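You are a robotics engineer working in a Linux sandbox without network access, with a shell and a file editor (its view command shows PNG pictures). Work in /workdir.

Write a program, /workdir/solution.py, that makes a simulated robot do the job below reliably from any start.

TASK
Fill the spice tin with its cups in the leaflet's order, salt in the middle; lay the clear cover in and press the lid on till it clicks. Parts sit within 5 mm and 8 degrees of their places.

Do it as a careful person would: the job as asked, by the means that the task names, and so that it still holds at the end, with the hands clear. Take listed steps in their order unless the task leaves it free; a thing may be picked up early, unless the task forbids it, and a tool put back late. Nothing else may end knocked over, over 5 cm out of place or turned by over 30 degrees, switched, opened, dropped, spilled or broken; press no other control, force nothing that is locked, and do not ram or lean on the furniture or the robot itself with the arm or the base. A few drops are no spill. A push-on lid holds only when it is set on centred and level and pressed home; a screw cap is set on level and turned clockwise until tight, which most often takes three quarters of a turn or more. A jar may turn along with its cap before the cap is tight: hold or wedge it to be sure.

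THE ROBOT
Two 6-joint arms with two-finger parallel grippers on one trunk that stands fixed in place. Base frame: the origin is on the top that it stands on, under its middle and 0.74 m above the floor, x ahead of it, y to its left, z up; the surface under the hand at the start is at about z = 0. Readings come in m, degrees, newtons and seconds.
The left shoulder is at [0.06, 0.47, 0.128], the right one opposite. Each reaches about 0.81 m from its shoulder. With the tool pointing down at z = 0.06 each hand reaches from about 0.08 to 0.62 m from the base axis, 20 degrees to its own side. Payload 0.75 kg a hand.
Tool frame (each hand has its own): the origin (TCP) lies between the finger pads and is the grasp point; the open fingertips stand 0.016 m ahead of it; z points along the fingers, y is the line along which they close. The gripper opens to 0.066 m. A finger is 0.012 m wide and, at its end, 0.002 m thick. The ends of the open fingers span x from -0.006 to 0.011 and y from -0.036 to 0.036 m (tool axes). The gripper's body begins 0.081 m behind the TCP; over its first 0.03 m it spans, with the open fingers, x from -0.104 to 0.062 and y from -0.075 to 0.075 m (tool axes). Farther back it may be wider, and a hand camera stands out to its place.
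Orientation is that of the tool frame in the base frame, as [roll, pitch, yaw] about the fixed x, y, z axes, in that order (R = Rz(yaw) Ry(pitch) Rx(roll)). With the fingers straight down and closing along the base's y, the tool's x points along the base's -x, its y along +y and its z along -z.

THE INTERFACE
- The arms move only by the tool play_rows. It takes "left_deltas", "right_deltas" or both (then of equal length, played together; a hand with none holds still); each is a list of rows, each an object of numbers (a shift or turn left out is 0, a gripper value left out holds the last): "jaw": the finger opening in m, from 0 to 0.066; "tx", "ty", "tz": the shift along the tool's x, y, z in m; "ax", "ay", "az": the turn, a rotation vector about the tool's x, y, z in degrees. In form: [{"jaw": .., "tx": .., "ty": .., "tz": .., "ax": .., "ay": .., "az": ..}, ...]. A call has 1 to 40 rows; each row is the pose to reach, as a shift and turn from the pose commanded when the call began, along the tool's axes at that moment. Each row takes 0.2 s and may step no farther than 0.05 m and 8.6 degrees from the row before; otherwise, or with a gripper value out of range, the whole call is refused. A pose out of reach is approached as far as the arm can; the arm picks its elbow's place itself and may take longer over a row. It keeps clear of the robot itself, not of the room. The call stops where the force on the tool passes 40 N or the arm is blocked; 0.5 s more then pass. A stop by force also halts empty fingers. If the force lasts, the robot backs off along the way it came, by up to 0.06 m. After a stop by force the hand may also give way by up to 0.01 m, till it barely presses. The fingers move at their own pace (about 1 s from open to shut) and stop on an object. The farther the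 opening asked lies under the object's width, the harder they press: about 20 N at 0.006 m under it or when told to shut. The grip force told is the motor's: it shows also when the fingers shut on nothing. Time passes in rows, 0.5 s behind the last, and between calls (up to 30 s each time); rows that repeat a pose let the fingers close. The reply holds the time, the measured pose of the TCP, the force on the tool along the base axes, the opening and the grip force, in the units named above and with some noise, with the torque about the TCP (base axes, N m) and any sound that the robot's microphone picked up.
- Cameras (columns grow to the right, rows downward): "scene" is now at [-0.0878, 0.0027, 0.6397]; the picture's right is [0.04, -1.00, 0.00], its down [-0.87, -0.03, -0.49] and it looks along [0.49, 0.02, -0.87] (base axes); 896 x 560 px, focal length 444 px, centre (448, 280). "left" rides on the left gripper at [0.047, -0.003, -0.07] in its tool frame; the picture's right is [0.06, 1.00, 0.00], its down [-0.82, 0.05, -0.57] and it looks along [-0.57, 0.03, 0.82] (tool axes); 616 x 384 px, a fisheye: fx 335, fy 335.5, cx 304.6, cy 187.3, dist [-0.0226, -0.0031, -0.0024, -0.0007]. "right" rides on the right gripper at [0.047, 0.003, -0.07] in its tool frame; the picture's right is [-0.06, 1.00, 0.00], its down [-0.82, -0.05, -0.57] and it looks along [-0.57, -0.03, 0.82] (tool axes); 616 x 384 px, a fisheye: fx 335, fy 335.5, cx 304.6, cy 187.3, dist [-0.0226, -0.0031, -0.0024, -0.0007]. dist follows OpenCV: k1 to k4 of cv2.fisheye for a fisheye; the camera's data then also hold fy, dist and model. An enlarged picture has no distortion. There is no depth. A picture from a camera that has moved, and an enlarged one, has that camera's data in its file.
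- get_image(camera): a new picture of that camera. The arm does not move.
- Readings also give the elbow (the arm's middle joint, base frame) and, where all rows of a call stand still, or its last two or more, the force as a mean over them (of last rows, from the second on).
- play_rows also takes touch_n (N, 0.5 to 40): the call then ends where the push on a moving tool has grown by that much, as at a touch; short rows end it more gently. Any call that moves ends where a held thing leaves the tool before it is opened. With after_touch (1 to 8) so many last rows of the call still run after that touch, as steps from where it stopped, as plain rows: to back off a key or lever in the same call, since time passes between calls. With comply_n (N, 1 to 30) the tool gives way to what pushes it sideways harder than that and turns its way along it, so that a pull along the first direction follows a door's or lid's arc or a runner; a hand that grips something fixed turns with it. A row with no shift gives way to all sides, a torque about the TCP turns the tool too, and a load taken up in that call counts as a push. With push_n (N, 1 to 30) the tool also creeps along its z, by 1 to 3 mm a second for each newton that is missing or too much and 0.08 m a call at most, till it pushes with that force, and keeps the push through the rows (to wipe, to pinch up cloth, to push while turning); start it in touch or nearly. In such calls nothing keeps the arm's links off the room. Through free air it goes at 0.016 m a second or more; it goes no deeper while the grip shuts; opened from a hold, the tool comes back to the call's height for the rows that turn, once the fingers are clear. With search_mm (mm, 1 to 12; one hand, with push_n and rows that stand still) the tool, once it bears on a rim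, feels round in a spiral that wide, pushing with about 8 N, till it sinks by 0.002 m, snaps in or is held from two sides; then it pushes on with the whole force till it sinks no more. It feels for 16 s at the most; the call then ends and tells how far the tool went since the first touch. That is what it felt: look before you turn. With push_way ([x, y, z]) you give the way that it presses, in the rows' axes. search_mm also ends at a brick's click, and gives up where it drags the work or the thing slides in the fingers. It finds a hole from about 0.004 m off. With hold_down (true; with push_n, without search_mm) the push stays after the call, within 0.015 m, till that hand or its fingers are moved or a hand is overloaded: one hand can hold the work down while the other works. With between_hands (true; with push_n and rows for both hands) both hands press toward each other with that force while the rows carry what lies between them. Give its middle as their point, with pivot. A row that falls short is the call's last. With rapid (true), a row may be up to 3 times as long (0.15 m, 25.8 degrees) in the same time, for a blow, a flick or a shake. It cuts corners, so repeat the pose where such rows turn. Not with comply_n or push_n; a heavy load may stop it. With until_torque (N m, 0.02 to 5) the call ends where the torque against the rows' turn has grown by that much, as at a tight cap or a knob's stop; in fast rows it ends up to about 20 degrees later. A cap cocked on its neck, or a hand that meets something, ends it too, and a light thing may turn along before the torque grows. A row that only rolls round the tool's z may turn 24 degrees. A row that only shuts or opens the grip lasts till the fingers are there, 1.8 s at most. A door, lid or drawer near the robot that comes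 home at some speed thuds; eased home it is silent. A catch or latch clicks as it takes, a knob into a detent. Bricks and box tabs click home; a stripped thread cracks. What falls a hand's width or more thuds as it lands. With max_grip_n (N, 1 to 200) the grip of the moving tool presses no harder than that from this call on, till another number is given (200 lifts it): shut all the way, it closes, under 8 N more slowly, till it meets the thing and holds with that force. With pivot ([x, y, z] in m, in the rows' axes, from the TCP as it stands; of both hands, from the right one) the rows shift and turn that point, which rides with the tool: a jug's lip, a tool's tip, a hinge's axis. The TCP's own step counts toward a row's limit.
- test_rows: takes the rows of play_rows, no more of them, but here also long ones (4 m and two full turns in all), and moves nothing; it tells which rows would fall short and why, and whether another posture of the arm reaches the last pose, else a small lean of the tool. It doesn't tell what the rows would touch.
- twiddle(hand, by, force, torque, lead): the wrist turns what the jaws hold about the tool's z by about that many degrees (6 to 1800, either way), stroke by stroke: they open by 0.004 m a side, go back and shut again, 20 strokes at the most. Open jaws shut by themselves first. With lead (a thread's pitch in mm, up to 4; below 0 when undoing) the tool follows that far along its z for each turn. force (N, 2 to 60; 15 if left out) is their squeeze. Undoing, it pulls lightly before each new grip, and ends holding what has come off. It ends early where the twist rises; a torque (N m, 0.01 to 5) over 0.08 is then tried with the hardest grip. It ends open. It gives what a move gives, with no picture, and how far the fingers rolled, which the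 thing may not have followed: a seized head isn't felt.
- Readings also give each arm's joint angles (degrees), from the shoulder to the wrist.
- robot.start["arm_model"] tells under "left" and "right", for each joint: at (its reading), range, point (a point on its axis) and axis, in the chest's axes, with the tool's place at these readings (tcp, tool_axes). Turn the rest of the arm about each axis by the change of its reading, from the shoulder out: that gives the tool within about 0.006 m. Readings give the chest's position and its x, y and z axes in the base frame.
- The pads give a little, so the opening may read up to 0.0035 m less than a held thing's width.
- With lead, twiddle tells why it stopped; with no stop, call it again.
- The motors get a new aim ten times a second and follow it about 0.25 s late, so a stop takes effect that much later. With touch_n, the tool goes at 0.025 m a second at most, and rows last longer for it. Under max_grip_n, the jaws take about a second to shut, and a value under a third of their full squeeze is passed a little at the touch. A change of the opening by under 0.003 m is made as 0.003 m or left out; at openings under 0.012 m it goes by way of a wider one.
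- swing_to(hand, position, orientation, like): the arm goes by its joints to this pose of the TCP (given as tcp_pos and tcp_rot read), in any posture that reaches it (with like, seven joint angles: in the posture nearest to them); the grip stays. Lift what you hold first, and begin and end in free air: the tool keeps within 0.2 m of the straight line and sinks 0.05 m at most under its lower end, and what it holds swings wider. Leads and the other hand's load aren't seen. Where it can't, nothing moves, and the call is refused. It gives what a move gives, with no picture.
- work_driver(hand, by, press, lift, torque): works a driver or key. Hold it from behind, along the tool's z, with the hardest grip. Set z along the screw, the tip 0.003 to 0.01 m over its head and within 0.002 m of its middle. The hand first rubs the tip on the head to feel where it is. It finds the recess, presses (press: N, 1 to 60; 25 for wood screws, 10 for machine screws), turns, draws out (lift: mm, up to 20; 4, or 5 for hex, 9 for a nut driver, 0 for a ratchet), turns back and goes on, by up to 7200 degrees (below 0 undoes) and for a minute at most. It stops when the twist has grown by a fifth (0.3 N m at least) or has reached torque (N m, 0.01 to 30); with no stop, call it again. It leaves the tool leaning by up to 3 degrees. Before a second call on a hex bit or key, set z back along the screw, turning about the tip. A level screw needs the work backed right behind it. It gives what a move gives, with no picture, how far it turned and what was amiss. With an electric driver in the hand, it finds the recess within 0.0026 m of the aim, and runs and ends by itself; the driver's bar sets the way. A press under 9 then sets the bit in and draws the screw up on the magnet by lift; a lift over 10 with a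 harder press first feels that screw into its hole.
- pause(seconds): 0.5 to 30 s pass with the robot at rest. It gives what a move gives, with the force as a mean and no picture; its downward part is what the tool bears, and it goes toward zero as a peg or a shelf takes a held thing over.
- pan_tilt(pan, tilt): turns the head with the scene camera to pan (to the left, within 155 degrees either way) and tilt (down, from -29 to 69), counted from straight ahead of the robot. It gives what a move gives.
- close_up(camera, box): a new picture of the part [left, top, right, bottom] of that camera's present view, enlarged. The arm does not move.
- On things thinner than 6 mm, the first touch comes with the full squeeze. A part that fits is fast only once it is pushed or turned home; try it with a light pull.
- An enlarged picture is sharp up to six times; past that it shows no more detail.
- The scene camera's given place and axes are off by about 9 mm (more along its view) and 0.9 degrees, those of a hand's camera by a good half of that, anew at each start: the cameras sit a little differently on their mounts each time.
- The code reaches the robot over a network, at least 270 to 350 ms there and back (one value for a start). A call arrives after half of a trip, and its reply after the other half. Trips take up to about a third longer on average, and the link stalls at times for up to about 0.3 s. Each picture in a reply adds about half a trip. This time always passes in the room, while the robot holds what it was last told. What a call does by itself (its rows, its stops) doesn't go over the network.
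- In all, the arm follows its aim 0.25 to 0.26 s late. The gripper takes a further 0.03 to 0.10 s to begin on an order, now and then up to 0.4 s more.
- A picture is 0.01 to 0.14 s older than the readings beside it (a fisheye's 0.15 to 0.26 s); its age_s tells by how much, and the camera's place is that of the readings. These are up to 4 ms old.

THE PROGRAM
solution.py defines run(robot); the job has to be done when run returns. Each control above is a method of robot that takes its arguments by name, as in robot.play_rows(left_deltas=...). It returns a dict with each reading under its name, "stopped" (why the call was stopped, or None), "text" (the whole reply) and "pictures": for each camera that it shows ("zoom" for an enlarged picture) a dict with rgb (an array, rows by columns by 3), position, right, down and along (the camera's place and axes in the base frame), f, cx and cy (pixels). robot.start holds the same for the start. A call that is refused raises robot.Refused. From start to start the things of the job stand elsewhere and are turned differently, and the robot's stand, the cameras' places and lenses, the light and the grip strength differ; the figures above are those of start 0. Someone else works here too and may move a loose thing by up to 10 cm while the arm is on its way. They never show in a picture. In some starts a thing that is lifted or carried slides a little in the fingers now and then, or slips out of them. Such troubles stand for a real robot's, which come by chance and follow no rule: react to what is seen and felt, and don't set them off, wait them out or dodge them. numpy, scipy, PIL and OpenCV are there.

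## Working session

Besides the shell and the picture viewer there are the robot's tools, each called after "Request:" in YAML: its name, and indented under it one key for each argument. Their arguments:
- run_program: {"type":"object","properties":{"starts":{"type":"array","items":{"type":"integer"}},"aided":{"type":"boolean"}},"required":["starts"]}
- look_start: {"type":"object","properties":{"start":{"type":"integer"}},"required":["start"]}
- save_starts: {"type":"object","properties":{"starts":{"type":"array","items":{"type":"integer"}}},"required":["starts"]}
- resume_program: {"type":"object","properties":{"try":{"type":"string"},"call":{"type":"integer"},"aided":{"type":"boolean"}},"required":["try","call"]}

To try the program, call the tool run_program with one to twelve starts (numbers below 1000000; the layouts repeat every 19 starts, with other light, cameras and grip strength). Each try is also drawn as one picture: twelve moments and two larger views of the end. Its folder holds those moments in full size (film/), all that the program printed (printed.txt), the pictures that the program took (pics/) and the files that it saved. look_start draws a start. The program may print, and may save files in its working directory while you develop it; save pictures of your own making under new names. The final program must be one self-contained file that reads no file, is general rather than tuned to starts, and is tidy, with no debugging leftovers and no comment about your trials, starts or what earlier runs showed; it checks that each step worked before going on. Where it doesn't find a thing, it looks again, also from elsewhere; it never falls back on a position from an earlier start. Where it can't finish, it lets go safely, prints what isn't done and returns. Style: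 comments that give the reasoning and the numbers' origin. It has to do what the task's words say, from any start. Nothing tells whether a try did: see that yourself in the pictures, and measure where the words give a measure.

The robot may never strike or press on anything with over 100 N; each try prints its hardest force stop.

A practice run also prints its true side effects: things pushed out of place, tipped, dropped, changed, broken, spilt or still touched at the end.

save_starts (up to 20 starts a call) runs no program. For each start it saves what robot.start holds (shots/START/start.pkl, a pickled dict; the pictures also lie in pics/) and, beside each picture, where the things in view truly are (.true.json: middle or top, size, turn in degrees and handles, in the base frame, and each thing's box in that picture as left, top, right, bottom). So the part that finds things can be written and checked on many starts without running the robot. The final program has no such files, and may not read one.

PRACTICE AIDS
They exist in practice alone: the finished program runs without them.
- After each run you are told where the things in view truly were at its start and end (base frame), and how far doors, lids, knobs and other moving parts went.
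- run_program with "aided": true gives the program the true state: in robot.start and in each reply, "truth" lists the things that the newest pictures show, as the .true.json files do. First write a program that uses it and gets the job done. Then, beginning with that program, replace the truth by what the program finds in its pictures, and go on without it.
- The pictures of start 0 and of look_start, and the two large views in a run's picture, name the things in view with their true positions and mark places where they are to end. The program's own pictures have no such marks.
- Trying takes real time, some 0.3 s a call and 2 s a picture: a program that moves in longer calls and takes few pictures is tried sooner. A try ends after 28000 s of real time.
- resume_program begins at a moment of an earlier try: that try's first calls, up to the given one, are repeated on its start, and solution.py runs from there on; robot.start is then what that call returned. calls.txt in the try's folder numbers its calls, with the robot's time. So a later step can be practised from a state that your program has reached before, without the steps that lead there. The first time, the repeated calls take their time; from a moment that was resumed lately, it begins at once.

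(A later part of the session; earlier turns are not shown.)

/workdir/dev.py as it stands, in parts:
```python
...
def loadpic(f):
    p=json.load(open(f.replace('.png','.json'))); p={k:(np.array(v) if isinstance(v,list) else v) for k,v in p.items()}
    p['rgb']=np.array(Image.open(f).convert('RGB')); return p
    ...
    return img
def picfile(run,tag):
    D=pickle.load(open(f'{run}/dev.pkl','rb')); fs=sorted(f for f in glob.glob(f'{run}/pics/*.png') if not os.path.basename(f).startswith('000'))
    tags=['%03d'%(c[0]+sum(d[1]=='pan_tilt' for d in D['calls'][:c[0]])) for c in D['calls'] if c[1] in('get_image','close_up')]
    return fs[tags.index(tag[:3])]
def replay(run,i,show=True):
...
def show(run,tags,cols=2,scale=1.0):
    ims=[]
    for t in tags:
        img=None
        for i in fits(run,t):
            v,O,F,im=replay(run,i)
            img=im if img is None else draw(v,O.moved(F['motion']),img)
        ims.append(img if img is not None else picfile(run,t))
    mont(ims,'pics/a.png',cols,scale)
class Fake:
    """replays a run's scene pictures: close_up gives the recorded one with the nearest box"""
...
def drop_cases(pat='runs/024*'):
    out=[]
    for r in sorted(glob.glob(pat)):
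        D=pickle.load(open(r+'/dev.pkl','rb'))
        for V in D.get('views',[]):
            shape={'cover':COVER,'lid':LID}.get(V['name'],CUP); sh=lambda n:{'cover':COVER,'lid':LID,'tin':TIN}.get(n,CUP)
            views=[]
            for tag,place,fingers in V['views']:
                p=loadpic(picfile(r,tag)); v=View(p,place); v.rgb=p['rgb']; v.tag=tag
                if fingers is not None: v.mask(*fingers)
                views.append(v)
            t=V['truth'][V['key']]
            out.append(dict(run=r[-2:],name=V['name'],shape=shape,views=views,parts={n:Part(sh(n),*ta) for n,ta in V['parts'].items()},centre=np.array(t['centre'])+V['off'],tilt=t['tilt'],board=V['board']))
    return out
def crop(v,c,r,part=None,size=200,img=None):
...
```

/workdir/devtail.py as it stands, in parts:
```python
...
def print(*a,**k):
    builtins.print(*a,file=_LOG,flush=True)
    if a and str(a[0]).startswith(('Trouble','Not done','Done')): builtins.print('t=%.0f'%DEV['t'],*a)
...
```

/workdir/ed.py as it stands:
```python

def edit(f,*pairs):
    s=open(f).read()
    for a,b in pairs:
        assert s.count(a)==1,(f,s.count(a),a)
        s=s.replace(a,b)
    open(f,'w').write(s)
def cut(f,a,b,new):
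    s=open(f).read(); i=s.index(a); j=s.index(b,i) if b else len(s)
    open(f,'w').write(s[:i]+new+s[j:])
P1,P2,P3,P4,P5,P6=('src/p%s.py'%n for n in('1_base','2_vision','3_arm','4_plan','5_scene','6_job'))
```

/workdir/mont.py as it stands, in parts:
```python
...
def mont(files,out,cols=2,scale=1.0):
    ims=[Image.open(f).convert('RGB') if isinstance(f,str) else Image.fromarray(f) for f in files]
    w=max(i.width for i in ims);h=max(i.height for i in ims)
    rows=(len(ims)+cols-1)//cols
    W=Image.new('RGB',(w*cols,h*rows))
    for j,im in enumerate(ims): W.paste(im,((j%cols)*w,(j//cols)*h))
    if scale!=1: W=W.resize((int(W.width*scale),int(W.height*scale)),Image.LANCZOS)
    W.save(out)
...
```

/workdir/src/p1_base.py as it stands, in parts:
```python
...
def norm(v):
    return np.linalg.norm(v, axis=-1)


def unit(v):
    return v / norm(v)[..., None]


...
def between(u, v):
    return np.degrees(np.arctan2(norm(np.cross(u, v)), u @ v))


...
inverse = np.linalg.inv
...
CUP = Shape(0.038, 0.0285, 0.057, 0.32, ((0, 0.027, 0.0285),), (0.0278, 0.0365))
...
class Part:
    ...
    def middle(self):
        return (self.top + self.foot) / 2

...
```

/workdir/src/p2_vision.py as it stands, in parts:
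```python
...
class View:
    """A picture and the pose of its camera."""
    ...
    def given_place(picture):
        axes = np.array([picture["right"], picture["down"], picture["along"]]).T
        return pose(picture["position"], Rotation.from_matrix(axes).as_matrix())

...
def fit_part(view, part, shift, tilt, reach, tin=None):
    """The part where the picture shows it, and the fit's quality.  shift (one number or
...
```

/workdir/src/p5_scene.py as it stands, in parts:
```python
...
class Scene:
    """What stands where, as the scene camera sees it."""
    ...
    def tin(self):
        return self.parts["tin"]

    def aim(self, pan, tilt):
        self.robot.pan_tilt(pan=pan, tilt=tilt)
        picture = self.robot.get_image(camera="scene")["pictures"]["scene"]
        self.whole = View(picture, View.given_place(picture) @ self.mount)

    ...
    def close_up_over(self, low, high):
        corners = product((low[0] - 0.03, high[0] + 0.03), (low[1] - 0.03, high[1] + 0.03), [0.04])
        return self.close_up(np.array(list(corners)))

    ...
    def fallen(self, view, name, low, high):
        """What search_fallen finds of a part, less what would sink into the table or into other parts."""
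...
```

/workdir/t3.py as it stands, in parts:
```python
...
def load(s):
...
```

```bash
cd /workdir && for s in 47 49; do echo == $s; grep "^FILL\|^LAY\|^PUT\|^MOUTH\|^Trouble\|fit_part<<listcomp>\|fit_part<find\|fit_part<sight q 0.[0-3]\|TRUE" runs/026_start$s/log.txt | cut -c1-150 | sed 's/TRUE \(tin \[[^]]*\]\).*/\1/'; done
```

```text
== 47
   fit 006_zoom fit_part<find_tin q 0.81 shift [ 0.1 -0.1  0.3] turn [0.2 0.5 0. ]
   fit 006_zoom fit_part<find_tin q 0.43 shift [ 2.1 -0.3 -2.7] turn [0.2 0.6 0. ]
FILL salt
   tin [ 0.32  -0.055  0.043]
LAY oregano in
Trouble (laying): the fingers did not get down to the oregano
   fit 089_zoom fit_part<find_tin q 0.77 shift [ 0.6 -0.1 -0.8] turn [-0.  0.  0.]
   fit 089_zoom fit_part<find_tin q 0.40 shift [ 1.7 -0.4 -2.6] turn [-0.   0.1  0. ]
FILL oregano
   tin [ 0.265 -0.104  0.043]
FILL chilli
   tin [ 0.265 -0.104  0.043]
LAY turmeric in
PUT left [ 0.245 -0.146  0.048] [0.19 0.98 0.  ] held axis [-0.71  0.01 -0.71]
   fit 197_zoom fit_part<find_tin q 0.77 shift [ 0.4 -0.1 -0.3] turn [-0. -0.  0.]
   fit 197_zoom fit_part<find_tin q 0.42 shift [ 1.6 -0.4 -2.5] turn [-0.  0.  0.]
FILL turmeric
   fit 216_right fit_part<find q 0.50 shift [4.1 2.4 0.4] turn [ 1.  -0.2 -0.7]
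   fit 218_right fit_part<find q 0.39 shift [ 2.5 -1.5 -2. ] turn [-1.7  0.4 -1.8]
MOUTH turmeric found [ 0.252 -0.144  0.044] [0.2  0.98 0.05] known [ 0.245 -0.146  0.048] [0.19 0.98 0.  ] views 2
   fit 222_left fit_part<sight q 0.34 shift [-3.9 -3.1  0.8] turn [-2.   0.4  0.7]
   fit 224_left fit_part<sight q 0.36 shift [ 0.5  0.6 -0.7] turn [ 0.3 -0.1 -0.1]
PUT left [ 0.394 -0.046  0.035] [0. 0. 1.] held axis [-0.71  0.   -0.7 ]
FILL turmeric
   tin [ 0.265 -0.109  0.043]
FILL turmeric
   tin [ 0.265 -0.109  0.043]
LAY cumin out
PUT right [ 0.433 -0.115  0.042] [-0.79 -0.62  0.  ] held axis [ 0.71 -0.   -0.7 ]
   fit 337_zoom fit_part<find_tin q 0.76 shift [ 0.7 -0.1 -0.9] turn [-0.  0.  0.]
   fit 337_zoom fit_part<find_tin q 0.44 shift [ 1.7 -0.4 -2.6] turn [-0.   0.1  0. ]
FILL cumin
   fit 355_right fit_part<find q 0.13 shift [ 2.2 -3.  -4.9] turn [-4.9 -1.5  3.8]
   fit 357_right fit_part<find q 0.15 shift [ 5.4 -6.3  3.9] turn [ 9.  -2.7 -0.3]
   fit 360_right fit_part<find q 0.48 shift [-2.   3.7  3.6] turn [-0.1  0.1 -0.1]
   fit 362_right fit_part<find q 0.36 shift [-2.6  3.   8.4] turn [ 0.2 -0.3 -0.6]
MOUTH cumin found [ 0.432 -0.113  0.038] [ 0.79  0.61 -0.02] known [ 0.433 -0.115  0.042] [-0.79 -0.62  0.  ] views 2
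PUT right [ 0.469 -0.105  0.045] [-0.75 -0.67 -0.  ] held axis [ 1.    0.   -0.09]
FILL cumin
   fit 401_right fit_part<find q 0.27 shift [-1.7  2.3  0.8] turn [-1.5  1.7 -1.2]
   fit 403_right fit_part<find q 0.43 shift [ 1.7  2.5 -0.6] turn [-0.3  0.3 -0. ]
MOUTH cumin found [ 0.47  -0.103  0.038] [-0.74 -0.67  0.01] known [ 0.469 -0.105  0.045] [-0.75 -0.67 -0.  ] views 1
Trouble: the right arm stayed 63 mm short of its goal
   fit 416_zoom fit_part<find_tin q 0.75 shift [ 0.7 -0.1 -0.9] turn [-0.  0.  0.]
   fit 416_zoom fit_part<find_tin q 0.43 shift [ 1.6 -0.4 -2.5] turn [-0.   0.1  0. ]
FILL cumin
   fit 434_right fit_part<find q 0.30 shift [-1.4  2.   1.3] turn [-1.8  1.9 -0.9]
   fit 436_right fit_part<find q 0.44 shift [ 2.1  3.  -0.6] turn [-0.3  0.3  0. ]
MOUTH cumin found [ 0.47  -0.103  0.038] [-0.74 -0.67  0.01] known [ 0.469 -0.105  0.045] [-0.75 -0.67 -0.  ] views 1
PUT right [ 0.469 -0.046  0.035] [0. 0. 1.] held axis [ 0.71  0.   -0.71]
FILL cumin
   tin [ 0.265 -0.109  0.043]
LAY peppercorn out
PUT left [0.271 0.077 0.042] [-0.22  0.98  0.  ] held axis [-0.7   0.01 -0.71]
   fit 542_zoom fit_part<find_tin q 0.79 shift [ 0.5 -0.1 -0.4] turn [-0. -0.  0.]
   fit 542_zoom fit_part<find_tin q 0.43 shift [ 1.5 -0.4 -2.3] turn [-0.   0.1  0. ]
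FILL peppercorn
   fit 561_right fit_part<find q 0.27 shift [2.5 7.3 6.3] turn [-0.2  4.9  0.2]
   fit 563_right fit_part<find q 0.11 shift [0.2 2.3 9.3] turn [-4.1  6.9  4.3]
   fit 575_left fit_part<find q 0.09 shift [ 2.  -3.9  1.2] turn [-1.9 -0.2 -1.5]
   fit 577_left fit_part<find q 0.18 shift [11.7 -6.2  1.7] turn [-2.7 -0.3 -2. ]
   fit 580_left fit_part<find q 0.15 shift [ 4.2 -3.7 -2. ] turn [-8.8 -0.3 -2.4]
   fit 582_left fit_part<find q 0.36 shift [ 1.6  1.2 -5.7] turn [-19.1   0.    0.1]
   fit 594_left fit_part<find q 0.17 shift [ 1.6 -0.5  4.7] turn [1.9 0.1 1. ]
   fit 596_left fit_part<find q 0.09 shift [ 0.2 -8.5 -4.2] turn [1.1 0.1 1.1]
   fit 599_left fit_part<find q 0.14 shift [ 5.4 -4.4 -2.3] turn [-0.7  1.3  3.1]
   fit 601_left fit_part<find q 0.22 shift [-3.6 -5.3  0.3] turn [-0.1 -0.2  0.5]
Trouble: the peppercorn was not found
   fit 608_zoom fit_part<find_tin q 0.78 shift [ 0.5 -0.1 -0.5] turn [-0. -0.  0.]
   fit 608_zoom fit_part<find_tin q 0.43 shift [ 1.6 -0.4 -2.4] turn [-0.   0.1  0. ]
FILL peppercorn
   fit 624_left fit_part<find q 0.46 shift [-8.9 -7.6 10.5] turn [ 0.9  0.2 -0.3]
   fit 626_left fit_part<find q 0.44 shift [-9.5 -5.  20.6] turn [ 0.7  0.2 -0.9]
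MOUTH peppercorn found [0.271 0.073 0.033] [ 0.2  -0.98 -0.04] known [0.271 0.077 0.042] [-0.22  0.98  0.  ] views 1
PUT left [0.246 0.072 0.035] [0. 0. 1.] held axis [-0.7   0.   -0.71]
FILL peppercorn
   tin [ 0.264 -0.11   0.043]
LAY coriander out
   fit 689_left fit_part<sight q 0.34 shift [-2.  -2.2  0.6] turn [0.1 1.2 0. ]
   fit 691_left fit_part<sight q 0.38 shift [ 0.2 -0.2  0.1] turn [-0.4  0.1  0. ]
PUT left [ 0.449 -0.087  0.042] [-0.17  0.99  0.  ] held axis [-0.71  0.   -0.7 ]
   fit 728_zoom fit_part<find_tin q 0.78 shift [ 0.5 -0.1 -0.5] turn [-0. -0.  0.]
   fit 728_zoom fit_part<find_tin q 0.42 shift [ 1.6 -0.4 -2.5] turn [-0.  0.  0.]
FILL coriander
   fit 746_right fit_part<find q 0.35 shift [-14.5   6.1  13.8] turn [5.8 1.1 2.3]
   fit 748_right fit_part<find q 0.18 shift [-14.7   6.3   8.7] turn [ 0.5 -0.  -1. ]
   fit 751_left fit_part<find q 0.36 shift [  7.9 -15.6  -2.6] turn [ 8.4  0.1 -0.2]
   fit 753_left fit_part<find q 0.09 shift [-3.8 -2.4  3.9] turn [-10.2   0.6  -1.3]
MOUTH coriander found [0.252 0.268 0.079] [0.   0.84 0.54] known [ 0.449 -0.087  0.042] [-0.17  0.99  0.  ] views 1
   fit 757_left fit_part<sight q 0.15 shift [ 0.4 -1.3  0.7] turn [-2.5  3.  -4.6]
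Trouble: the coriander is not where it was
   fit 766_zoom fit_part<find_tin q 0.78 shift [ 0.5 -0.1 -0.4] turn [-0. -0.  0.]
   fit 766_zoom fit_part<find_tin q 0.43 shift [ 1.6 -0.4 -2.4] turn [-0.  0.  0.]
FILL coriander
   fit 783_right fit_part<find q 0.27 shift [-10.3  -2.2   4.1] turn [ 0.2 -1.7 -0.2]
   fit 785_right fit_part<find q 0.10 shift [-6.2 -3.8 -3.2] turn [ 0.4 -3.3 -0.4]
   fit 788_right fit_part<find q 0.27 shift [5.4 7.8 2.5] turn [-0.2  4.5  0.2]
   fit 790_right fit_part<find q 0.06 shift [ 0.4  5.3 -5.5] turn [ 0.3  0.3 -0.3]
   fit 802_left fit_part<find q 0.18 shift [-3.9  4.4  7.9] turn [ 6.9 -0.  -0.6]
   fit 804_left fit_part<find q 0.09 shift [-5.5 -7.1 -5.6] turn [1.1 0.1 0.7]
   fit 807_left fit_part<find q 0.40 shift [-0.5  3.3  3. ] turn [-18.9  -0.1  -0. ]
   fit 809_left fit_part<find q 0.13 shift [ 4.8 -5.1 -5.1] turn [5.7 1.1 7.7]
   fit 816_right fit_part<find q 0.23 shift [ 0.9  2.1 -0.5] turn [-14.  -0.  -0.]
   fit 818_right fit_part<find q 0.36 shift [-6.5 -0.8 -9.6] turn [ 9.1 -0.  -0.2]
MOUTH coriander found [ 0.051 -0.343  0.009] [-0.   -1.   -0.09] known [ 0.449 -0.087  0.042] [-0.17  0.99  0.  ] views 1
Trouble: no hand can move the coriander
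   fit 825_zoom fit_part<find_tin q 0.78 shift [ 0.4 -0.1 -0.3] turn [-0. -0.  0.]
   fit 825_zoom fit_part<find_tin q 0.42 shift [ 1.5 -0.4 -2.4] turn [0. 0. 0.]
FILL coriander
   fit 842_right fit_part<find q 0.24 shift [-11.1  -5.6   0.2] turn [-0.5 -0.1  0.2]
   fit 844_right fit_part<find q 0.07 shift [-2.4  4.3 13.5] turn [-4.2 -0.9 -1.8]
   fit 856_left fit_part<find q 0.16 shift [-3.7 -1.1 -8.1] turn [-5.4 -0.2 -1. ]
   fit 858_left fit_part<find q 0.14 shift [12.   1.2 -2. ] turn [-4.6 -0.9 -7. ]
   fit 861_left fit_part<find q 0.10 shift [ 0.8 -9.3  1.3] turn [-1.2 -0.  -0.2]
   fit 863_left fit_part<find q 0.15 shift [  3.4  -0.3 -10.5] turn [ 6.6 -0.3 -2. ]
   fit 870_right fit_part<find q 0.24 shift [2.8 3.1 1.1] turn [-13.6  -0.1  -0.2]
   fit 872_right fit_part<find q 0.35 shift [-5.8 -1.3 -8.1] turn [ 9.3  0.  -0.3]
MOUTH coriander found [ 0.052 -0.344  0.012] [-0.   -1.   -0.09] known [ 0.449 -0.087  0.042] [-0.17  0.99  0.  ] views 1
Trouble: no hand can move the coriander
   fit 879_zoom fit_part<find_tin q 0.79 shift [ 0.4 -0.1 -0.4] turn [-0. -0.  0.]
   fit 879_zoom fit_part<find_tin q 0.42 shift [ 1.5 -0.4 -2.4] turn [0. 0. 0.]
FILL coriander
   fit 896_right fit_part<find q 0.30 shift [-14.5   3.2   9. ] turn [ 0.2 -1.9 -0.2]
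   fit 898_right fit_part<find q 0.06 shift [11.2 -2.4 -2.6] turn [ 2.1 -0.9 -2.2]
   fit 901_left fit_part<find q 0.02 shift [-0.1  0.5  0.8] turn [-0.3  0.2 -0.4]
   fit 903_left fit_part<find q 0.07 shift [ 4.  -2.7 -9.4] turn [-4.6  0.2 -0.4]
   fit 906_left fit_part<find q 0.15 shift [ 3.5 10.6  5. ] turn [ 2.3 -0.7  1.5]
   fit 908_left fit_part<find q 0.07 shift [  3.7  -8.9 -12.6] turn [-6.8  1.5 -3.3]
   fit 920_left fit_part<find q 0.19 shift [-3.6  4.3  7. ] turn [ 7.7 -0.  -0.5]
   fit 922_left fit_part<find q 0.09 shift [-3.6 -8.2 -7. ] turn [-0.4 -0.1 -0.8]
   fit 925_left fit_part<find q 0.16 shift [ 3.7 -3.3 -1.7] turn [-8.4 -0.2 -1.7]
   fit 927_left fit_part<find q 0.39 shift [ 1.4  1.  -4.7] turn [-19.5   0.1   0.2]
   fit 934_right fit_part<find q 0.21 shift [4.2 5.1 8.8] turn [-14.  -0.  -0.]
   fit 936_right fit_part<find q 0.35 shift [-6.4 -0.9 -9.7] turn [ 9.4  0.  -0.2]
   fit 945_left fit_part<find q 0.17 shift [ 1.1 -0.7  5. ] turn [2.8 0.1 0.2]
   fit 947_left fit_part<find q 0.10 shift [ 1.6 -8.9 -4. ] turn [-0.8 -0.3 -2. ]
   fit 951_left fit_part<find q 0.08 shift [ 0.6  8.6 -3.4] turn [-7.9  0.1 -0.9]
   fit 953_left fit_part<find q 0.13 shift [-0.7 14.3  4. ] turn [-3.1  0.4 -2.9]
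Trouble: the coriander was not found
   fit 960_zoom fit_part<find_tin q 0.78 shift [ 0.4 -0.1 -0.4] turn [-0. -0.  0.]
   fit 960_zoom fit_part<find_tin q 0.44 shift [ 13.3  -3.9 -21.5] turn [-0.1 -0.1  0. ]
FILL coriander
   fit 979_right fit_part<find q 0.36 shift [-16.6   6.1  13.7] turn [6.3 1.1 0.7]
   fit 981_right fit_part<find q 0.05 shift [ 3.2 -3.3 -3.6] turn [ 5.9  0.6 -2.8]
   fit 984_left fit_part<find q 0.03 shift [1.6 1.5 1.3] turn [ 0.3 -0.2  0.5]
   fit 986_left fit_part<find q 0.06 shift [ 5.2 -2.5  7.4] turn [-1.2  1.2 -2.6]
   fit 998_left fit_part<find q 0.18 shift [-1.8 -3.4  0.8] turn [-5.3  0.1  1.3]
   fit 1000_left fit_part<find q 0.09 shift [-5.  -9.7 -2.2] turn [2.1 0.1 0.6]
   fit 1003_left fit_part<find q 0.16 shift [ 4.  -3.5  0.3] turn [-8.3 -0.3 -2.4]
   fit 1005_left fit_part<find q 0.39 shift [ 1.9  1.  -5.3] turn [-19.3   0.1   0.3]
   fit 1011_right fit_part<find q 0.05 shift [-8.2  6.2  8.6] turn [ 0.6  5.2 -2.7]
   fit 1013_right fit_part<find q 0.20 shift [-5.4 -5.1 -2.3] turn [-0.3  2.8  1.3]
   fit 1022_left fit_part<find q 0.19 shift [ 1.8 -0.4  9.5] turn [-5.6  0.2  1.5]
   fit 1024_left fit_part<find q 0.10 shift [  1.1 -11.1  -4. ] turn [-2.9 -0.4 -3.1]
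   fit 1027_left fit_part<find q 0.21 shift [-3.1 -4.6  0. ] turn [ 0.  -0.1 -0.1]
   fit 1029_left fit_part<find q 0.12 shift [ 7.7 -2.7 -2.2] turn [ 0.1 -1.  -0.3]
Trouble: the coriander was not found
   fit 1036_zoom fit_part<find_tin q 0.79 shift [ 0.7 -0.2 -0.8] turn [-0. -0.  0.]
   fit 1036_zoom fit_part<find_tin q 0.42 shift [ 1.5 -0.4 -2.4] turn [0. 0. 0.]
FILL coriander
== 49
   fit 006_zoom fit_part<find_tin q 0.72 shift [ 1.9 -0.  -2.7] turn [-0.3 -0.4  0. ]
   fit 006_zoom fit_part<find_tin q 0.42 shift [ 1.5  0.4 -2.6] turn [-0.3 -0.4  0. ]
LAY salt out
PUT right [ 0.241 -0.129  0.042] [0.93 0.38 0.  ] held axis [ 0.71  0.01 -0.71]
   fit 082_zoom fit_part<find_tin q 0.74 shift [ 1.9 -0.  -2.8] turn [ 0. -0.  0.]
   fit 082_zoom fit_part<find_tin q 0.42 shift [ 1.7  0.2 -2.6] turn [0. 0. 0.]
FILL salt
   fit 102_left fit_part<find q 0.37 shift [-4.7 -9.4 10.7] turn [ 4.4 -0.   8.1]
   fit 104_left fit_part<find q 0.16 shift [10.  -4.1 -1.4] turn [ 8.3  0.5 -2.9]
MOUTH salt found [0.452 0.053 0.098] [-0.19  0.98  0.11] known [ 0.241 -0.129  0.042] [0.93 0.38 0.  ] views 1
   fit 108_left fit_part<sight q 0.14 shift [ 5.2 -7.9 -2.2] turn [-0.  -0.3  2.3]
Trouble: the salt is not where it was
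   fit 117_zoom fit_part<find_tin q 0.73 shift [ 1.8 -0.  -2.7] turn [ 0. -0.  0.]
   fit 117_zoom fit_part<find_tin q 0.42 shift [ 1.7  0.2 -2.6] turn [0. 0. 0.]
FILL salt
   fit 133_left fit_part<find q 0.24 shift [ 0.9 -5.5  2. ] turn [-2.3 -0.2  3.5]
   fit 135_left fit_part<find q 0.15 shift [ 3.7 -6.2  4.5] turn [ 3.9  0.4 -6.6]
   fit 138_left fit_part<find q 0.18 shift [-7.9  6.9  3.3] turn [ 0.9  4.1 -6.8]
   fit 140_left fit_part<find q 0.19 shift [0.3 2.6 2.4] turn [-4.9 -1.6  2.6]
   fit 146_right fit_part<find q 0.10 shift [2.4 0.4 0.8] turn [-0.8  0.2 -1.5]
   fit 148_right fit_part<find q 0.20 shift [10.1 -9.5  7. ] turn [ 4.8 -0.6  3.9]
   fit 151_right fit_part<find q 0.42 shift [-5.7 -6.5 -5.9] turn [16.7  0.1 -0.3]
   fit 153_right fit_part<find q 0.16 shift [ -6.3  -6.9 -13.1] turn [ 5.1 -0.1  1.1]
   fit 162_left fit_part<find q 0.17 shift [-0.8 12.1 -6.1] turn [8.1 0.  0.3]
   fit 164_left fit_part<find q 0.18 shift [2.7 2.3 1.3] turn [ 2.5  0.5 -2.9]
   fit 167_left fit_part<find q 0.14 shift [ 6.2  5.9 -6.2] turn [ 0.4 -0.7  4. ]
   fit 169_left fit_part<find q 0.21 shift [ 8.9 -1.5 13.6] turn [-4.7  0.4 -2.4]
   fit 175_right fit_part<find q 0.05 shift [-5.6  4.2  7.3] turn [-0.1  3.1  0.8]
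   fit 177_right fit_part<find q 0.28 shift [-10.2  11.5   0.1] turn [-0.  -4.6  0.1]
   fit 180_right fit_part<find q 0.50 shift [-3.9  2.  -1.4] turn [ 0.  -0.1  0.1]
   fit 182_right fit_part<find q 0.55 shift [-3.   2.5 -0.1] turn [-0.   0.1 -0.6]
MOUTH salt found [ 0.24  -0.132  0.042] [0.93 0.38 0.02] known [ 0.241 -0.129  0.042] [0.93 0.38 0.  ] views 2
PUT right [ 0.198 -0.191  0.035] [0. 0. 1.] held axis [-0.82 -0.   -0.57]
FILL salt
   tin [0.267 0.043 0.043]
LAY oregano out
PUT right [ 0.2   -0.077  0.042] [0.5  0.86 0.  ] held axis [-0.9  -0.01 -0.44]
   fit 281_zoom fit_part<find_tin q 0.74 shift [ 1.9 -0.  -2.7] turn [0. 0. 0.]
   fit 281_zoom fit_part<find_tin q 0.43 shift [ 1.7  0.2 -2.6] turn [0.  0.1 0. ]
FILL oregano
   fit 298_right fit_part<find q 0.52 shift [ 4.7  0.4 -3.2] turn [-0.6  0.3  0.5]
   fit 300_right fit_part<find q 0.45 shift [ 3.9 -1.9 -0.2] turn [ 1.  -0.6 -0.1]
MOUTH oregano found [ 0.204 -0.079  0.039] [-0.49 -0.87  0.01] known [ 0.2   -0.077  0.042] [0.5  0.86 0.  ] views 2
PUT right [ 0.198 -0.132  0.044] [-0.22  0.97  0.  ] held axis [-1.    0.    0.08]
FILL oregano
   fit 341_right fit_part<find q 0.08 shift [-7.8  1.4  1.5] turn [-0.2 -0.9 -2. ]
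   fit 343_right fit_part<find q 0.13 shift [3.1 2.3 1. ] turn [7.  1.4 2.9]
   fit 346_right fit_part<find q 0.06 shift [-1.9  1.3 -0.3] turn [ 0.6 -0.1 -0.2]
   fit 348_right fit_part<find q 0.13 shift [-9.7 -5.7 -5.6] turn [ 4.1 -1.7 -3.7]
   fit 351_right fit_part<find q 0.37 shift [ 4.4 -1.6 -1.1] turn [-16.7   2.    3.7]
   fit 353_right fit_part<find q 0.23 shift [  4.9 -10.3   5.5] turn [2.6 0.7 1.5]
   fit 359_right fit_part<find q 0.11 shift [4.2 4.8 7.1] turn [ 1.6  0.2 -1. ]
   fit 361_right fit_part<find q 0.20 shift [ 9.5 -7.7  9.8] turn [-1.7 -0.3  1.8]
   fit 370_left fit_part<find q 0.16 shift [-6.   5.6 -1.3] turn [ 1.   0.4 -2.1]
   fit 372_left fit_part<find q 0.21 shift [-0.8  5.7 -5.2] turn [ 4.4  0.2 -0.8]
   fit 375_left fit_part<find q 0.14 shift [ 4.8 11.8 -2.6] turn [ 0.7 -1.1  6.5]
   fit 377_left fit_part<find q 0.20 shift [ 7.6 -2.2 12.8] turn [-6.5  0.2 -1.5]
   fit 383_right fit_part<find q 0.52 shift [-4.1  1.1 -0.1] turn [0.2 0.  0.3]
   fit 385_right fit_part<find q 0.48 shift [-5.   1.8  1.3] turn [-0.3 -0.1  0.3]
MOUTH oregano found [ 0.197 -0.13   0.041] [-0.21  0.98  0.02] known [ 0.198 -0.132  0.044] [-0.22  0.97  0.  ] views 2
PUT right [ 0.198 -0.132  0.044] [-0.22  0.97  0.  ] held axis [-1.    0.    0.09]
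FILL oregano
   fit 423_right fit_part<find q 0.54 shift [4.5 1.3 1.4] turn [-0.1 -0.  -0. ]
   fit 425_right fit_part<find q 0.51 shift [4. 2. 2.] turn [-0.5 -0.1 -0. ]
MOUTH oregano found [ 0.194 -0.132  0.041] [-0.22  0.97  0.02] known [ 0.198 -0.132  0.044] [-0.22  0.97  0.  ] views 2
PUT right [ 0.198 -0.132  0.044] [-0.22  0.97  0.  ] held axis [-1.    0.    0.08]
FILL oregano
   fit 464_right fit_part<find q 0.53 shift [4.4 1.3 1.5] turn [-0.  -0.  -0.3]
   fit 466_right fit_part<find q 0.48 shift [3.7 2.  2.1] turn [-0.5 -0.1 -0.1]
MOUTH oregano found [ 0.191 -0.128  0.04 ] [-0.22  0.97  0.02] known [ 0.198 -0.132  0.044] [-0.22  0.97  0.  ] views 2
PUT right [ 0.198 -0.132  0.044] [-0.22  0.97  0.  ] held axis [-1.    0.    0.09]
FILL oregano
   fit 504_left fit_part<find q 0.17 shift [-1.9 -9.9  6.2] turn [-0.  -1.4  0. ]
   fit 506_left fit_part<find q 0.16 shift [ 6.4  2.4 -0.2] turn [ 3.3 -5.4 -3.7]
   fit 509_right fit_part<find q 0.54 shift [4.8 1.7 1.7] turn [-0.1 -0.  -0.2]
   fit 511_right fit_part<find q 0.49 shift [4.  2.  2.2] turn [-0.3 -0.1 -0.1]
MOUTH oregano found [ 0.197 -0.131  0.041] [-0.21  0.98  0.02] known [ 0.198 -0.132  0.044] [-0.22  0.97  0.  ] views 2
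PUT right [ 0.198 -0.132  0.044] [-0.22  0.97  0.  ] held axis [-1.    0.    0.09]
FILL oregano
   fit 550_left fit_part<find q 0.36 shift [  1.8   5.2 -13.4] turn [-0.3 -2.6  0.4]
   fit 552_left fit_part<find q 0.15 shift [ 1.3  6.4 -6.4] turn [ 1.  -8.5 -1.1]
MOUTH oregano found [0.392 0.071 0.067] [0.72 0.01 0.69] known [ 0.198 -0.132  0.044] [-0.22  0.97  0.  ] views 1
   fit 556_left fit_part<sight q 0.19 shift [6.5 2.6 6.8] turn [ 0.7 -2.  -0.7]
Trouble: the oregano is not where it was
   fit 565_zoom fit_part<find_tin q 0.74 shift [ 1.6 -0.1 -2.2] turn [ 0. -0.  0.]
   fit 565_zoom fit_part<find_tin q 0.43 shift [ 1.6  0.2 -2.6] turn [0. 0. 0.]
FILL oregano
   fit 582_right fit_part<find q 0.54 shift [4.5 2.  1.3] turn [-0.1 -0.  -0.1]
   fit 584_right fit_part<find q 0.49 shift [3.5 2.1 2.8] turn [-0.6 -0.1  0.2]
MOUTH oregano found [ 0.196 -0.129  0.041] [-0.22  0.98  0.02] known [ 0.198 -0.132  0.044] [-0.22  0.97  0.  ] views 2
PUT right [ 0.198 -0.132  0.044] [-0.22  0.97  0.  ] held axis [-1.    0.    0.08]
FILL oregano
   fit 622_left fit_part<find q 0.34 shift [-4.6 -3.2 -7.1] turn [-0.4 -2.3  0.5]
   fit 624_left fit_part<find q 0.18 shift [13.5  8.  -2.5] turn [-2.6  3.6  3. ]
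   fit 627_right fit_part<find q 0.53 shift [ 9.1  0.2 -7.7] turn [-0.5 -0.1  0.7]
   fit 629_right fit_part<find q 0.43 shift [ 9.6 -1.9 -7.5] turn [ 1.   0.2 -0.1]
MOUTH oregano found [ 0.197 -0.128  0.042] [ 0.23 -0.97 -0.01] known [ 0.198 -0.132  0.044] [-0.22  0.97  0.  ] views 2
PUT right [ 0.198 -0.132  0.044] [-0.22  0.97  0.  ] held axis [-1.    0.    0.09]
```

```bash
cd /workdir && python - <<'E'
from ed import *
edit('dev.py',("board=V['board']))","board=V['board'],axis=V.get('axis')))"))
E
cat > t18.py <<'E'
from dev import *
C=drop_cases(sys.argv[1]); ims=[]
for c in C:
    row=[crop(v,c['centre'],0.055,None,230) for v in c['views']][:5]
    for im,v in zip(row,c['views']): cv2.putText(im,'%s %s %.1f'%(c['run'],c['name'][:4],unit(v.eye-c['centre'])@c['axis']),(2,14),0,0.5,(0,255,0))
    ims+=row+[0*row[0]]*(5-len(row))
mont(ims,'pics/a.png',10,0.85)
E
rm -f pics/a.png; python t18.py 'runs/026*'
```

```text
(no output)
```

View /workdir/pics/a.png

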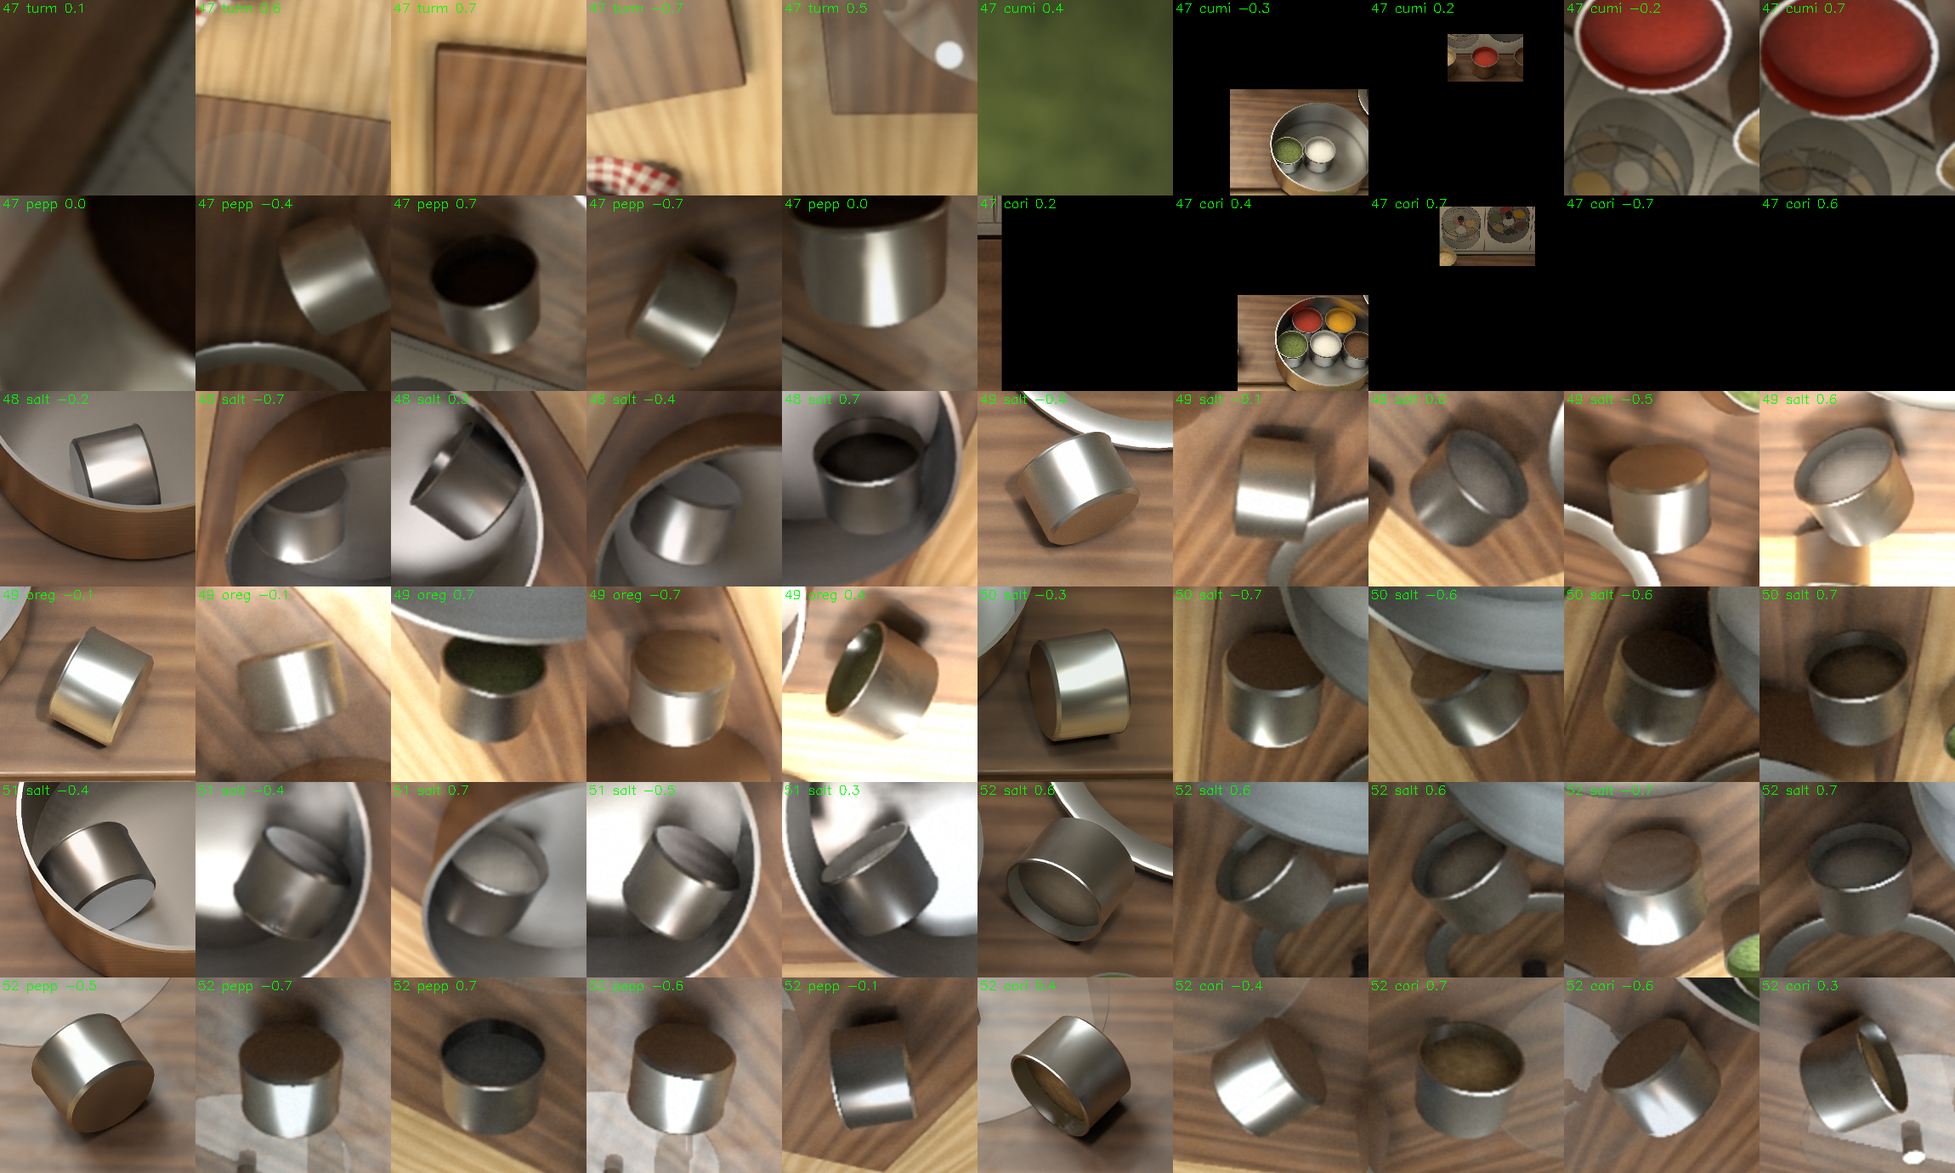

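```bash
cd /workdir && ls runs/026_start47/pics/*.png | wc -l; ls runs/026_start47/pics/*.png | sed -n '1,5p;100,103p;118,124p' | xargs -n1 basename | tr '\n' ' '; ls runs/026_start47/pics/*.png | tail -2; python - <<'E'
import pickle
D=pickle.load(open('/workdir/runs/026_start47/dev.pkl','rb')); print(sum(c[1] in('get_image','close_up') for c in D['calls']))
E
ls runs/026_start47/pics/*.png | xargs -n1 basename | cut -d_ -f1 | sort -n | awk 'NR>1&&$1!=p+1&&$1!=p{print p,$1}{p=$1}' | head -3; df -h /workdir | tail -1
```

```text
456
000_left.png 000_right.png 000_scene.png 005_scene.png 006_zoom.png 111_zoom.png 112_zoom.png 113_zoom.png 114_zoom.png 183_left.png 185_left.png 191_left.png 209_scene.png 210_zoom.png 212_left.png 214_left.png runs/026_start47/pics/994_left.png
runs/026_start47/pics/996_left.png
453
000 005
007 010
010 012
/dev/vda        252G  5.7G   76G   7% /
```

```bash
cd /workdir && python - <<'E'
from ed import *
s=open('dev.py').read()
s=s.replace("""fs=sorted(f for f in glob.glob(f'{run}/pics/*.png') if not os.path.basename(f).startswith('000'))""","fs=picfiles(run)")
s=s.replace("def picfile(run,tag):","""def picfiles(run): return sorted((f for f in glob.glob(f'{run}/pics/*.png') if not os.path.basename(f).startswith('000')),key=lambda f:int(os.path.basename(f).split('_')[0]))
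def picfile(run,tag):""").replace("tags.index(tag[:3])","tags.index(tag.split('_')[0])")
open('dev.py','w').write(s)
E
cat > t19.py <<'E'
from dev import *
import copy
# stages of the search for lying cups
def cases(pat):
    for c in drop_cases(pat):
        run=glob.glob('runs/'+pat[5:8]+'*'+c['run'])[0]; D=pickle.load(open(run+'/dev.pkl','rb'))
        n=int(c['views'][0].tag.split('_')[0]); pans=[k[0] for k in D['calls'] if k[1]=='pan_tilt']
        first=[p for i,p in enumerate(pans) if p+i>n][0]
        R=Fake(run,first,first+16); S=Scene(R); S.mount=inverse(View.given_place(loadpic(picfile(run,c['views'][0].tag))))@c['views'][0].place
        S.parts={k:p for k,p in c['parts'].items() if k!=c['name']}; S.board=c['board']; S.aim(0,60); c['S']=S; c['R']=R
        c['part']=Part(CUP,c['centre']+0.019*c['axis'],c['axis'])
        yield c
if __name__=='__main__':
  for c in cases(sys.argv[1]):
    S,part,v=c['S'],c['part'],c['views'][0]
    def e(p): return 'e%.0f a%.0f'%(1e3*norm(np.cross(p.middle-part.middle,unit(part.middle-v.eye))),min(between(p.axis,part.axis),between(-p.axis,part.axis)))
    p,q=fit_part(v,part,0.005,8,0.008,S.tin); p,q=fit_part(v,p,0.005,4,0.003,S.tin)
    loc=S.fallen(v,c['name'],part.middle-0.02,part.middle+0.02)[:1]
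    area=[a for a in [(S.tin.top-0.09,S.tin.top+0.09)]+S.QUARTERS if np.all(np.array(a[0][:2])<part.middle[:2]) and np.all(np.array(a[1][:2])>part.middle[:2])][0]
    w=S.close_up_over(*area); F=S.fallen(w,c['name'],*area)[:4]
    print(c['run'],c['name'][:4],'true q%.2f'%q,e(p),'| local',['q%.2f %s'%(q,e(p)) for q,p in loc],'| wide q@true %.2f'%fit_part(w,p,0.005,4,0.003,S.tin)[1],['q%.2f %s'%(q,e(p)) for q,p in F],flush=True)
E
python t19.py 'runs/026*'
```

```text
47 turm true q0.55 e5 a2 | local ['q0.51 e4 a2'] | wide q@true 0.68 ['q0.62 e4 a2', 'q0.62 e4 a2', 'q0.62 e4 a2']
47 cumi true q0.57 e1 a2 | local ['q0.57 e1 a2'] | wide q@true 0.60 ['q0.64 e97 a49', 'q0.56 e1 a2', 'q0.55 e1 a2', 'q0.55 e1 a2']
47 pepp true q0.59 e2 a2 | local ['q0.60 e3 a2'] | wide q@true 0.76 ['q0.41 e320 a73', 'q0.41 e341 a80', 'q0.39 e193 a27', 'q0.38 e213 a27']
47 cori true q0.48 e2 a0 | local ['q0.47 e3 a0'] | wide q@true 0.60 ['q0.53 e70 a11', 'q0.40 e4 a14', 'q0.40 e4 a14']
48 salt true q0.42 e10 a1 | local [] | wide q@true 0.51 ['q0.54 e14 a7']
49 salt true q0.45 e2 a1 | local ['q0.45 e2 a1'] | wide q@true 0.48 ['q0.48 e2 a1', 'q0.48 e2 a1', 'q0.48 e2 a1', 'q0.47 e143 a70']
49 oreg true q0.38 e2 a0 | local ['q0.42 e1 a0'] | wide q@true 0.50 ['q0.50 e3 a2', 'q0.46 e186 a38', 'q0.43 e15 a89', 'q0.41 e186 a38']
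50 salt true q0.48 e1 a2 | local ['q0.47 e1 a2'] | wide q@true 0.62 ['q0.73 e364 a32', 'q0.71 e364 a32', 'q0.62 e1 a2', 'q0.56 e3 a10']
51 salt true q0.62 e0 a13 | local ['q0.31 e0 a70'] | wide q@true 0.66 ['q0.46 e1 a12', 'q0.46 e1 a12']
52 salt true q0.54 e3 a1 | local ['q0.53 e3 a1'] | wide q@true 0.59 ['q0.59 e3 a1', 'q0.58 e3 a3', 'q0.56 e4 a1', 'q0.36 e248 a54']
52 pepp true q0.54 e2 a1 | local ['q0.39 e2 a63'] | wide q@true 0.71 ['q0.71 e2 a1', 'q0.60 e3 a2', 'q0.59 e3 a2', 'q0.41 e171 a55']
52 cori true q0.64 e2 a2 | local ['q0.63 e2 a2'] | wide q@true 0.69 ['q0.68 e3 a1', 'q0.68 e3 a1', 'q0.41 e189 a56', 'q0.38 e181 a56']
```

```bash
cd /workdir && sed -n '/LAY oregano/,/Trouble/p' runs/026_start47/log.txt | cut -c1-170; python - <<'E'
import pickle
D=pickle.load(open('/workdir/runs/026_start47/dev.pkl','rb'))
for n,name,kw,r in D['calls']:
    if 68<=n<=84 and name=='play_rows' or 404<=n<=410 and name=='play_rows': print(n,len(kw.get('right_deltas',[])),r['right_tcp_pos'],r['right_tcp_rot'],r['right_ft_force'],r['right_joint angles'])
E
sed -n '/MOUTH cumin found \[ 0.47/,/Trouble/p' runs/026_start47/log.txt | head -8| cut -c1-400; ls runs/026_start47/film; grep -n "^7[0-9] \|^8[0-5] " runs/026_start47/calls.txt | tr '\n' ' '
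```

```text
LAY oregano in
   fit 070_zoom fit_part<<genexpr> q 0.64 shift [ 0.9 -0.4 -1.9] turn [ 0.4 -0.5  0. ]
   fit 070_zoom fit_part<<genexpr> q 0.64 shift [ 0.9 -0.4 -1.9] turn [ 0. -0.  0.]
   fit 070_zoom fit_part<<genexpr> q 0.57 shift [ 0.9 -0.4 -2. ] turn [-24.   -0.1   0. ]
   fit 070_zoom fit_part<<genexpr> q 0.61 shift [ 0.9 -0.4 -2. ] turn [-17. -17.   0.]
   fit 070_zoom fit_part<<genexpr> q 0.60 shift [ 0.9 -0.4 -2. ] turn [  0.  -24.1   0. ]
   fit 070_zoom fit_part<<genexpr> q 0.58 shift [ 0.9 -0.4 -2. ] turn [ 17. -17.   0.]
   fit 070_zoom fit_part<<genexpr> q 0.56 shift [ 0.9 -0.4 -2. ] turn [24. -0.  0.]
   fit 070_zoom fit_part<<genexpr> q 0.24 shift [ 3.3 -2.7 -3.7] turn [ 5.6 -4.7  0. ]
   fit 070_zoom fit_part<<genexpr> q 0.31 shift [ 1.6 -1.9  1. ] turn [-8.5  1.   0. ]
   fit 070_zoom fit_part<<genexpr> q 0.55 shift [ 0.9 -0.4 -2. ] turn [-17.  17.   0.]
   fit 073_left fit_part<sight q 0.51 shift [1.3 1.6 1.9] turn [-0.   0.6  0. ]
   step[73] z 57.5 err r,t,z [1.6 8.5 2.2] rot [ 0.3 -0.3  0.8] way [-1. -1. -1.] trim [-0.45 -0.14  0.04] bend 78
   fit 075_left fit_part<sight q 0.50 shift [0.1 0.3 0.3] turn [0.  0.5 0. ]
   step[75] z 40.0 err r,t,z [0.6 1.6 1.4] rot [-0.2 -0.1  0.6] way [-1. -1. -1.] trim [-0.51 -0.24 -0.04] bend 74
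   step[76] z 35.7 err r,t,z [-0.   2.1  2.1] rot [-0.2 -0.1  0.5] way [-1. -1. -1.] trim [-0.6  -0.44 -0.2 ] bend 73
   step[77] z 35.6 err r,t,z [1.8 1.  3.4] rot [ 0.2 -0.3  0. ] way [-1. -1. -1.] trim [-0.6  -0.52  0.06] bend 72
   step[78] z 35.1 err r,t,z [2.3 0.8 3. ] rot [ 0.4 -0.6 -0. ] way [-1. -1.  1.] trim [-0.59 -0.57  0.19] bend 72
Trouble (laying): the fingers did not get down to the oregano
70 0 [0.307, -0.4799, 0.208] [-178.6, -1.4, -177.8] [1.3, 0.4, -0.4] [-1.1, -20.2, 0.0, 114.5, -1.5, 87.0, -3.3]
71 0 [0.3064, -0.4799, 0.2076] [-178.6, -1.4, -177.8] [1.6, 0.5, 0.8] [-1.1, -20.3, 0.0, 114.6, -1.5, 87.0, -3.3]
73 0 [0.3062, -0.4799, 0.2076] [-178.6, -1.4, -177.8] [0.8, -0.4, 0.5] [-1.1, -20.3, 0.0, 114.6, -1.5, 87.0, -3.3]
75 0 [0.3061, -0.4799, 0.2076] [-178.6, -1.4, -177.8] [1.1, -0.4, 0.6] [-1.1, -20.3, 0.0, 114.7, -1.5, 87.1, -3.3]
76 0 [0.306, -0.4799, 0.2076] [-178.6, -1.5, -177.8] [1.0, 0.0, 0.2] [-1.1, -20.3, 0.0, 114.7, -1.5, 87.1, -3.3]
77 0 [0.3059, -0.4799, 0.2076] [-178.6, -1.5, -177.8] [1.0, -0.2, 0.5] [-1.1, -20.3, 0.0, 114.7, -1.5, 87.1, -3.3]
78 0 [0.3059, -0.48, 0.2076] [-178.6, -1.5, -177.8] [0.4, 0.3, -0.3] [-1.1, -20.3, 0.0, 114.7, -1.5, 87.1, -3.3]
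79 0 [0.3058, -0.4803, 0.2077] [-178.6, -1.5, -177.8] [0.5, 0.0, 0.4] [-1.1, -20.3, 0.0, 114.7, -1.5, 87.1, -3.3]
80 0 [0.3058, -0.4803, 0.2077] [-178.6, -1.5, -177.8] [1.3, 0.5, -0.3] [-1.1, -20.4, 0.0, 114.7, -1.5, 87.1, -3.3]
81 0 [0.3057, -0.4803, 0.2077] [-178.6, -1.4, -177.8] [1.0, 0.5, -0.1] [-1.1, -20.4, 0.0, 114.7, -1.5, 87.1, -3.3]
82 0 [0.3055, -0.4803, 0.2078] [-178.6, -1.4, -177.8] [-0.2, 0.6, -0.2] [-1.2, -20.4, 0.0, 114.7, -1.5, 87.1, -3.3]
404 40 [0.3082, -0.4783, 0.2072] [-179.1, -1.3, -176.3] [1.9, -0.2, 0.8] [-1.1, -20.0, 0.0, 114.5, -1.0, 86.8, -4.8]
405 2 [0.3077, -0.4791, 0.2072] [-179.1, -1.2, -177.6] [1.9, 0.7, 0.4] [-1.3, -20.1, 0.0, 114.6, -1.0, 86.7, -3.7]
MOUTH cumin found [ 0.47  -0.103  0.038] [-0.74 -0.67  0.01] known [ 0.469 -0.105  0.045] [-0.75 -0.67 -0.  ] views 1
   [400] right hand out of reach, approached as far as the arm can: row 37 (row 37: joint 6 at its end (1 is at the shoulder); short by 0.006 m and 3.0 degrees)
Trouble: the right arm stayed 63 mm short of its goal
MOUTH cumin found [ 0.47  -0.103  0.038] [-0.74 -0.67  0.01] known [ 0.469 -0.105  0.045] [-0.75 -0.67 -0.  ] views 1
   fit 440_right fit_part<sight q 0.50 shift [ 0.8 -1.9  1.9] turn [ 0.6 -0.7 -0.7]
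   step[434] z 71.7 err r,t,z [ 0.  -0.2  0.7] rot [-0.4 -0.1  0.1] way [ 1. -1. -1.] trim [-0.04 -0.08 -0.01] bend 103
   fit 442_right fit_part<sight q 0.55 shift [ 0.3 -0.3  0.3] turn [-0.   0.1  0. ]
   step[436] z 55.2 err r,t,z [ 0.8 -0.4  0.3] rot [ 0.   0.  -0.1] way [ 1. -1. -1.] trim [-0.03 -0.04  0.11] bend 99
00_0s.png
01_79s.png
02_211s.png
03_401s.png
04_645s.png
05_854s.png
06_1244s.png
07_1602s.png
08_1891s.png
09_2067s.png
10_2474s.png
11_2647s.png
70:70 129.2 s play_rows 71:71 136.0 s play_rows 72:72 136.3 s get_image 73:73 138.2 s play_rows 74:74 138.5 s get_image 75:75 140.3 s play_rows 76:76 141.5 s play_rows 77:77 142.6 s play_rows 78:78 143.6 s play_rows 79:79 144.7 s play_rows 80:80 146.2 s play_rows 81:81 147.5 s play_rows 82:82 154.1 s play_rows 83:83 155.2 s swing_to 84:84 156.2 s swing_to 85:85 157.6 s pan_tilt 
```

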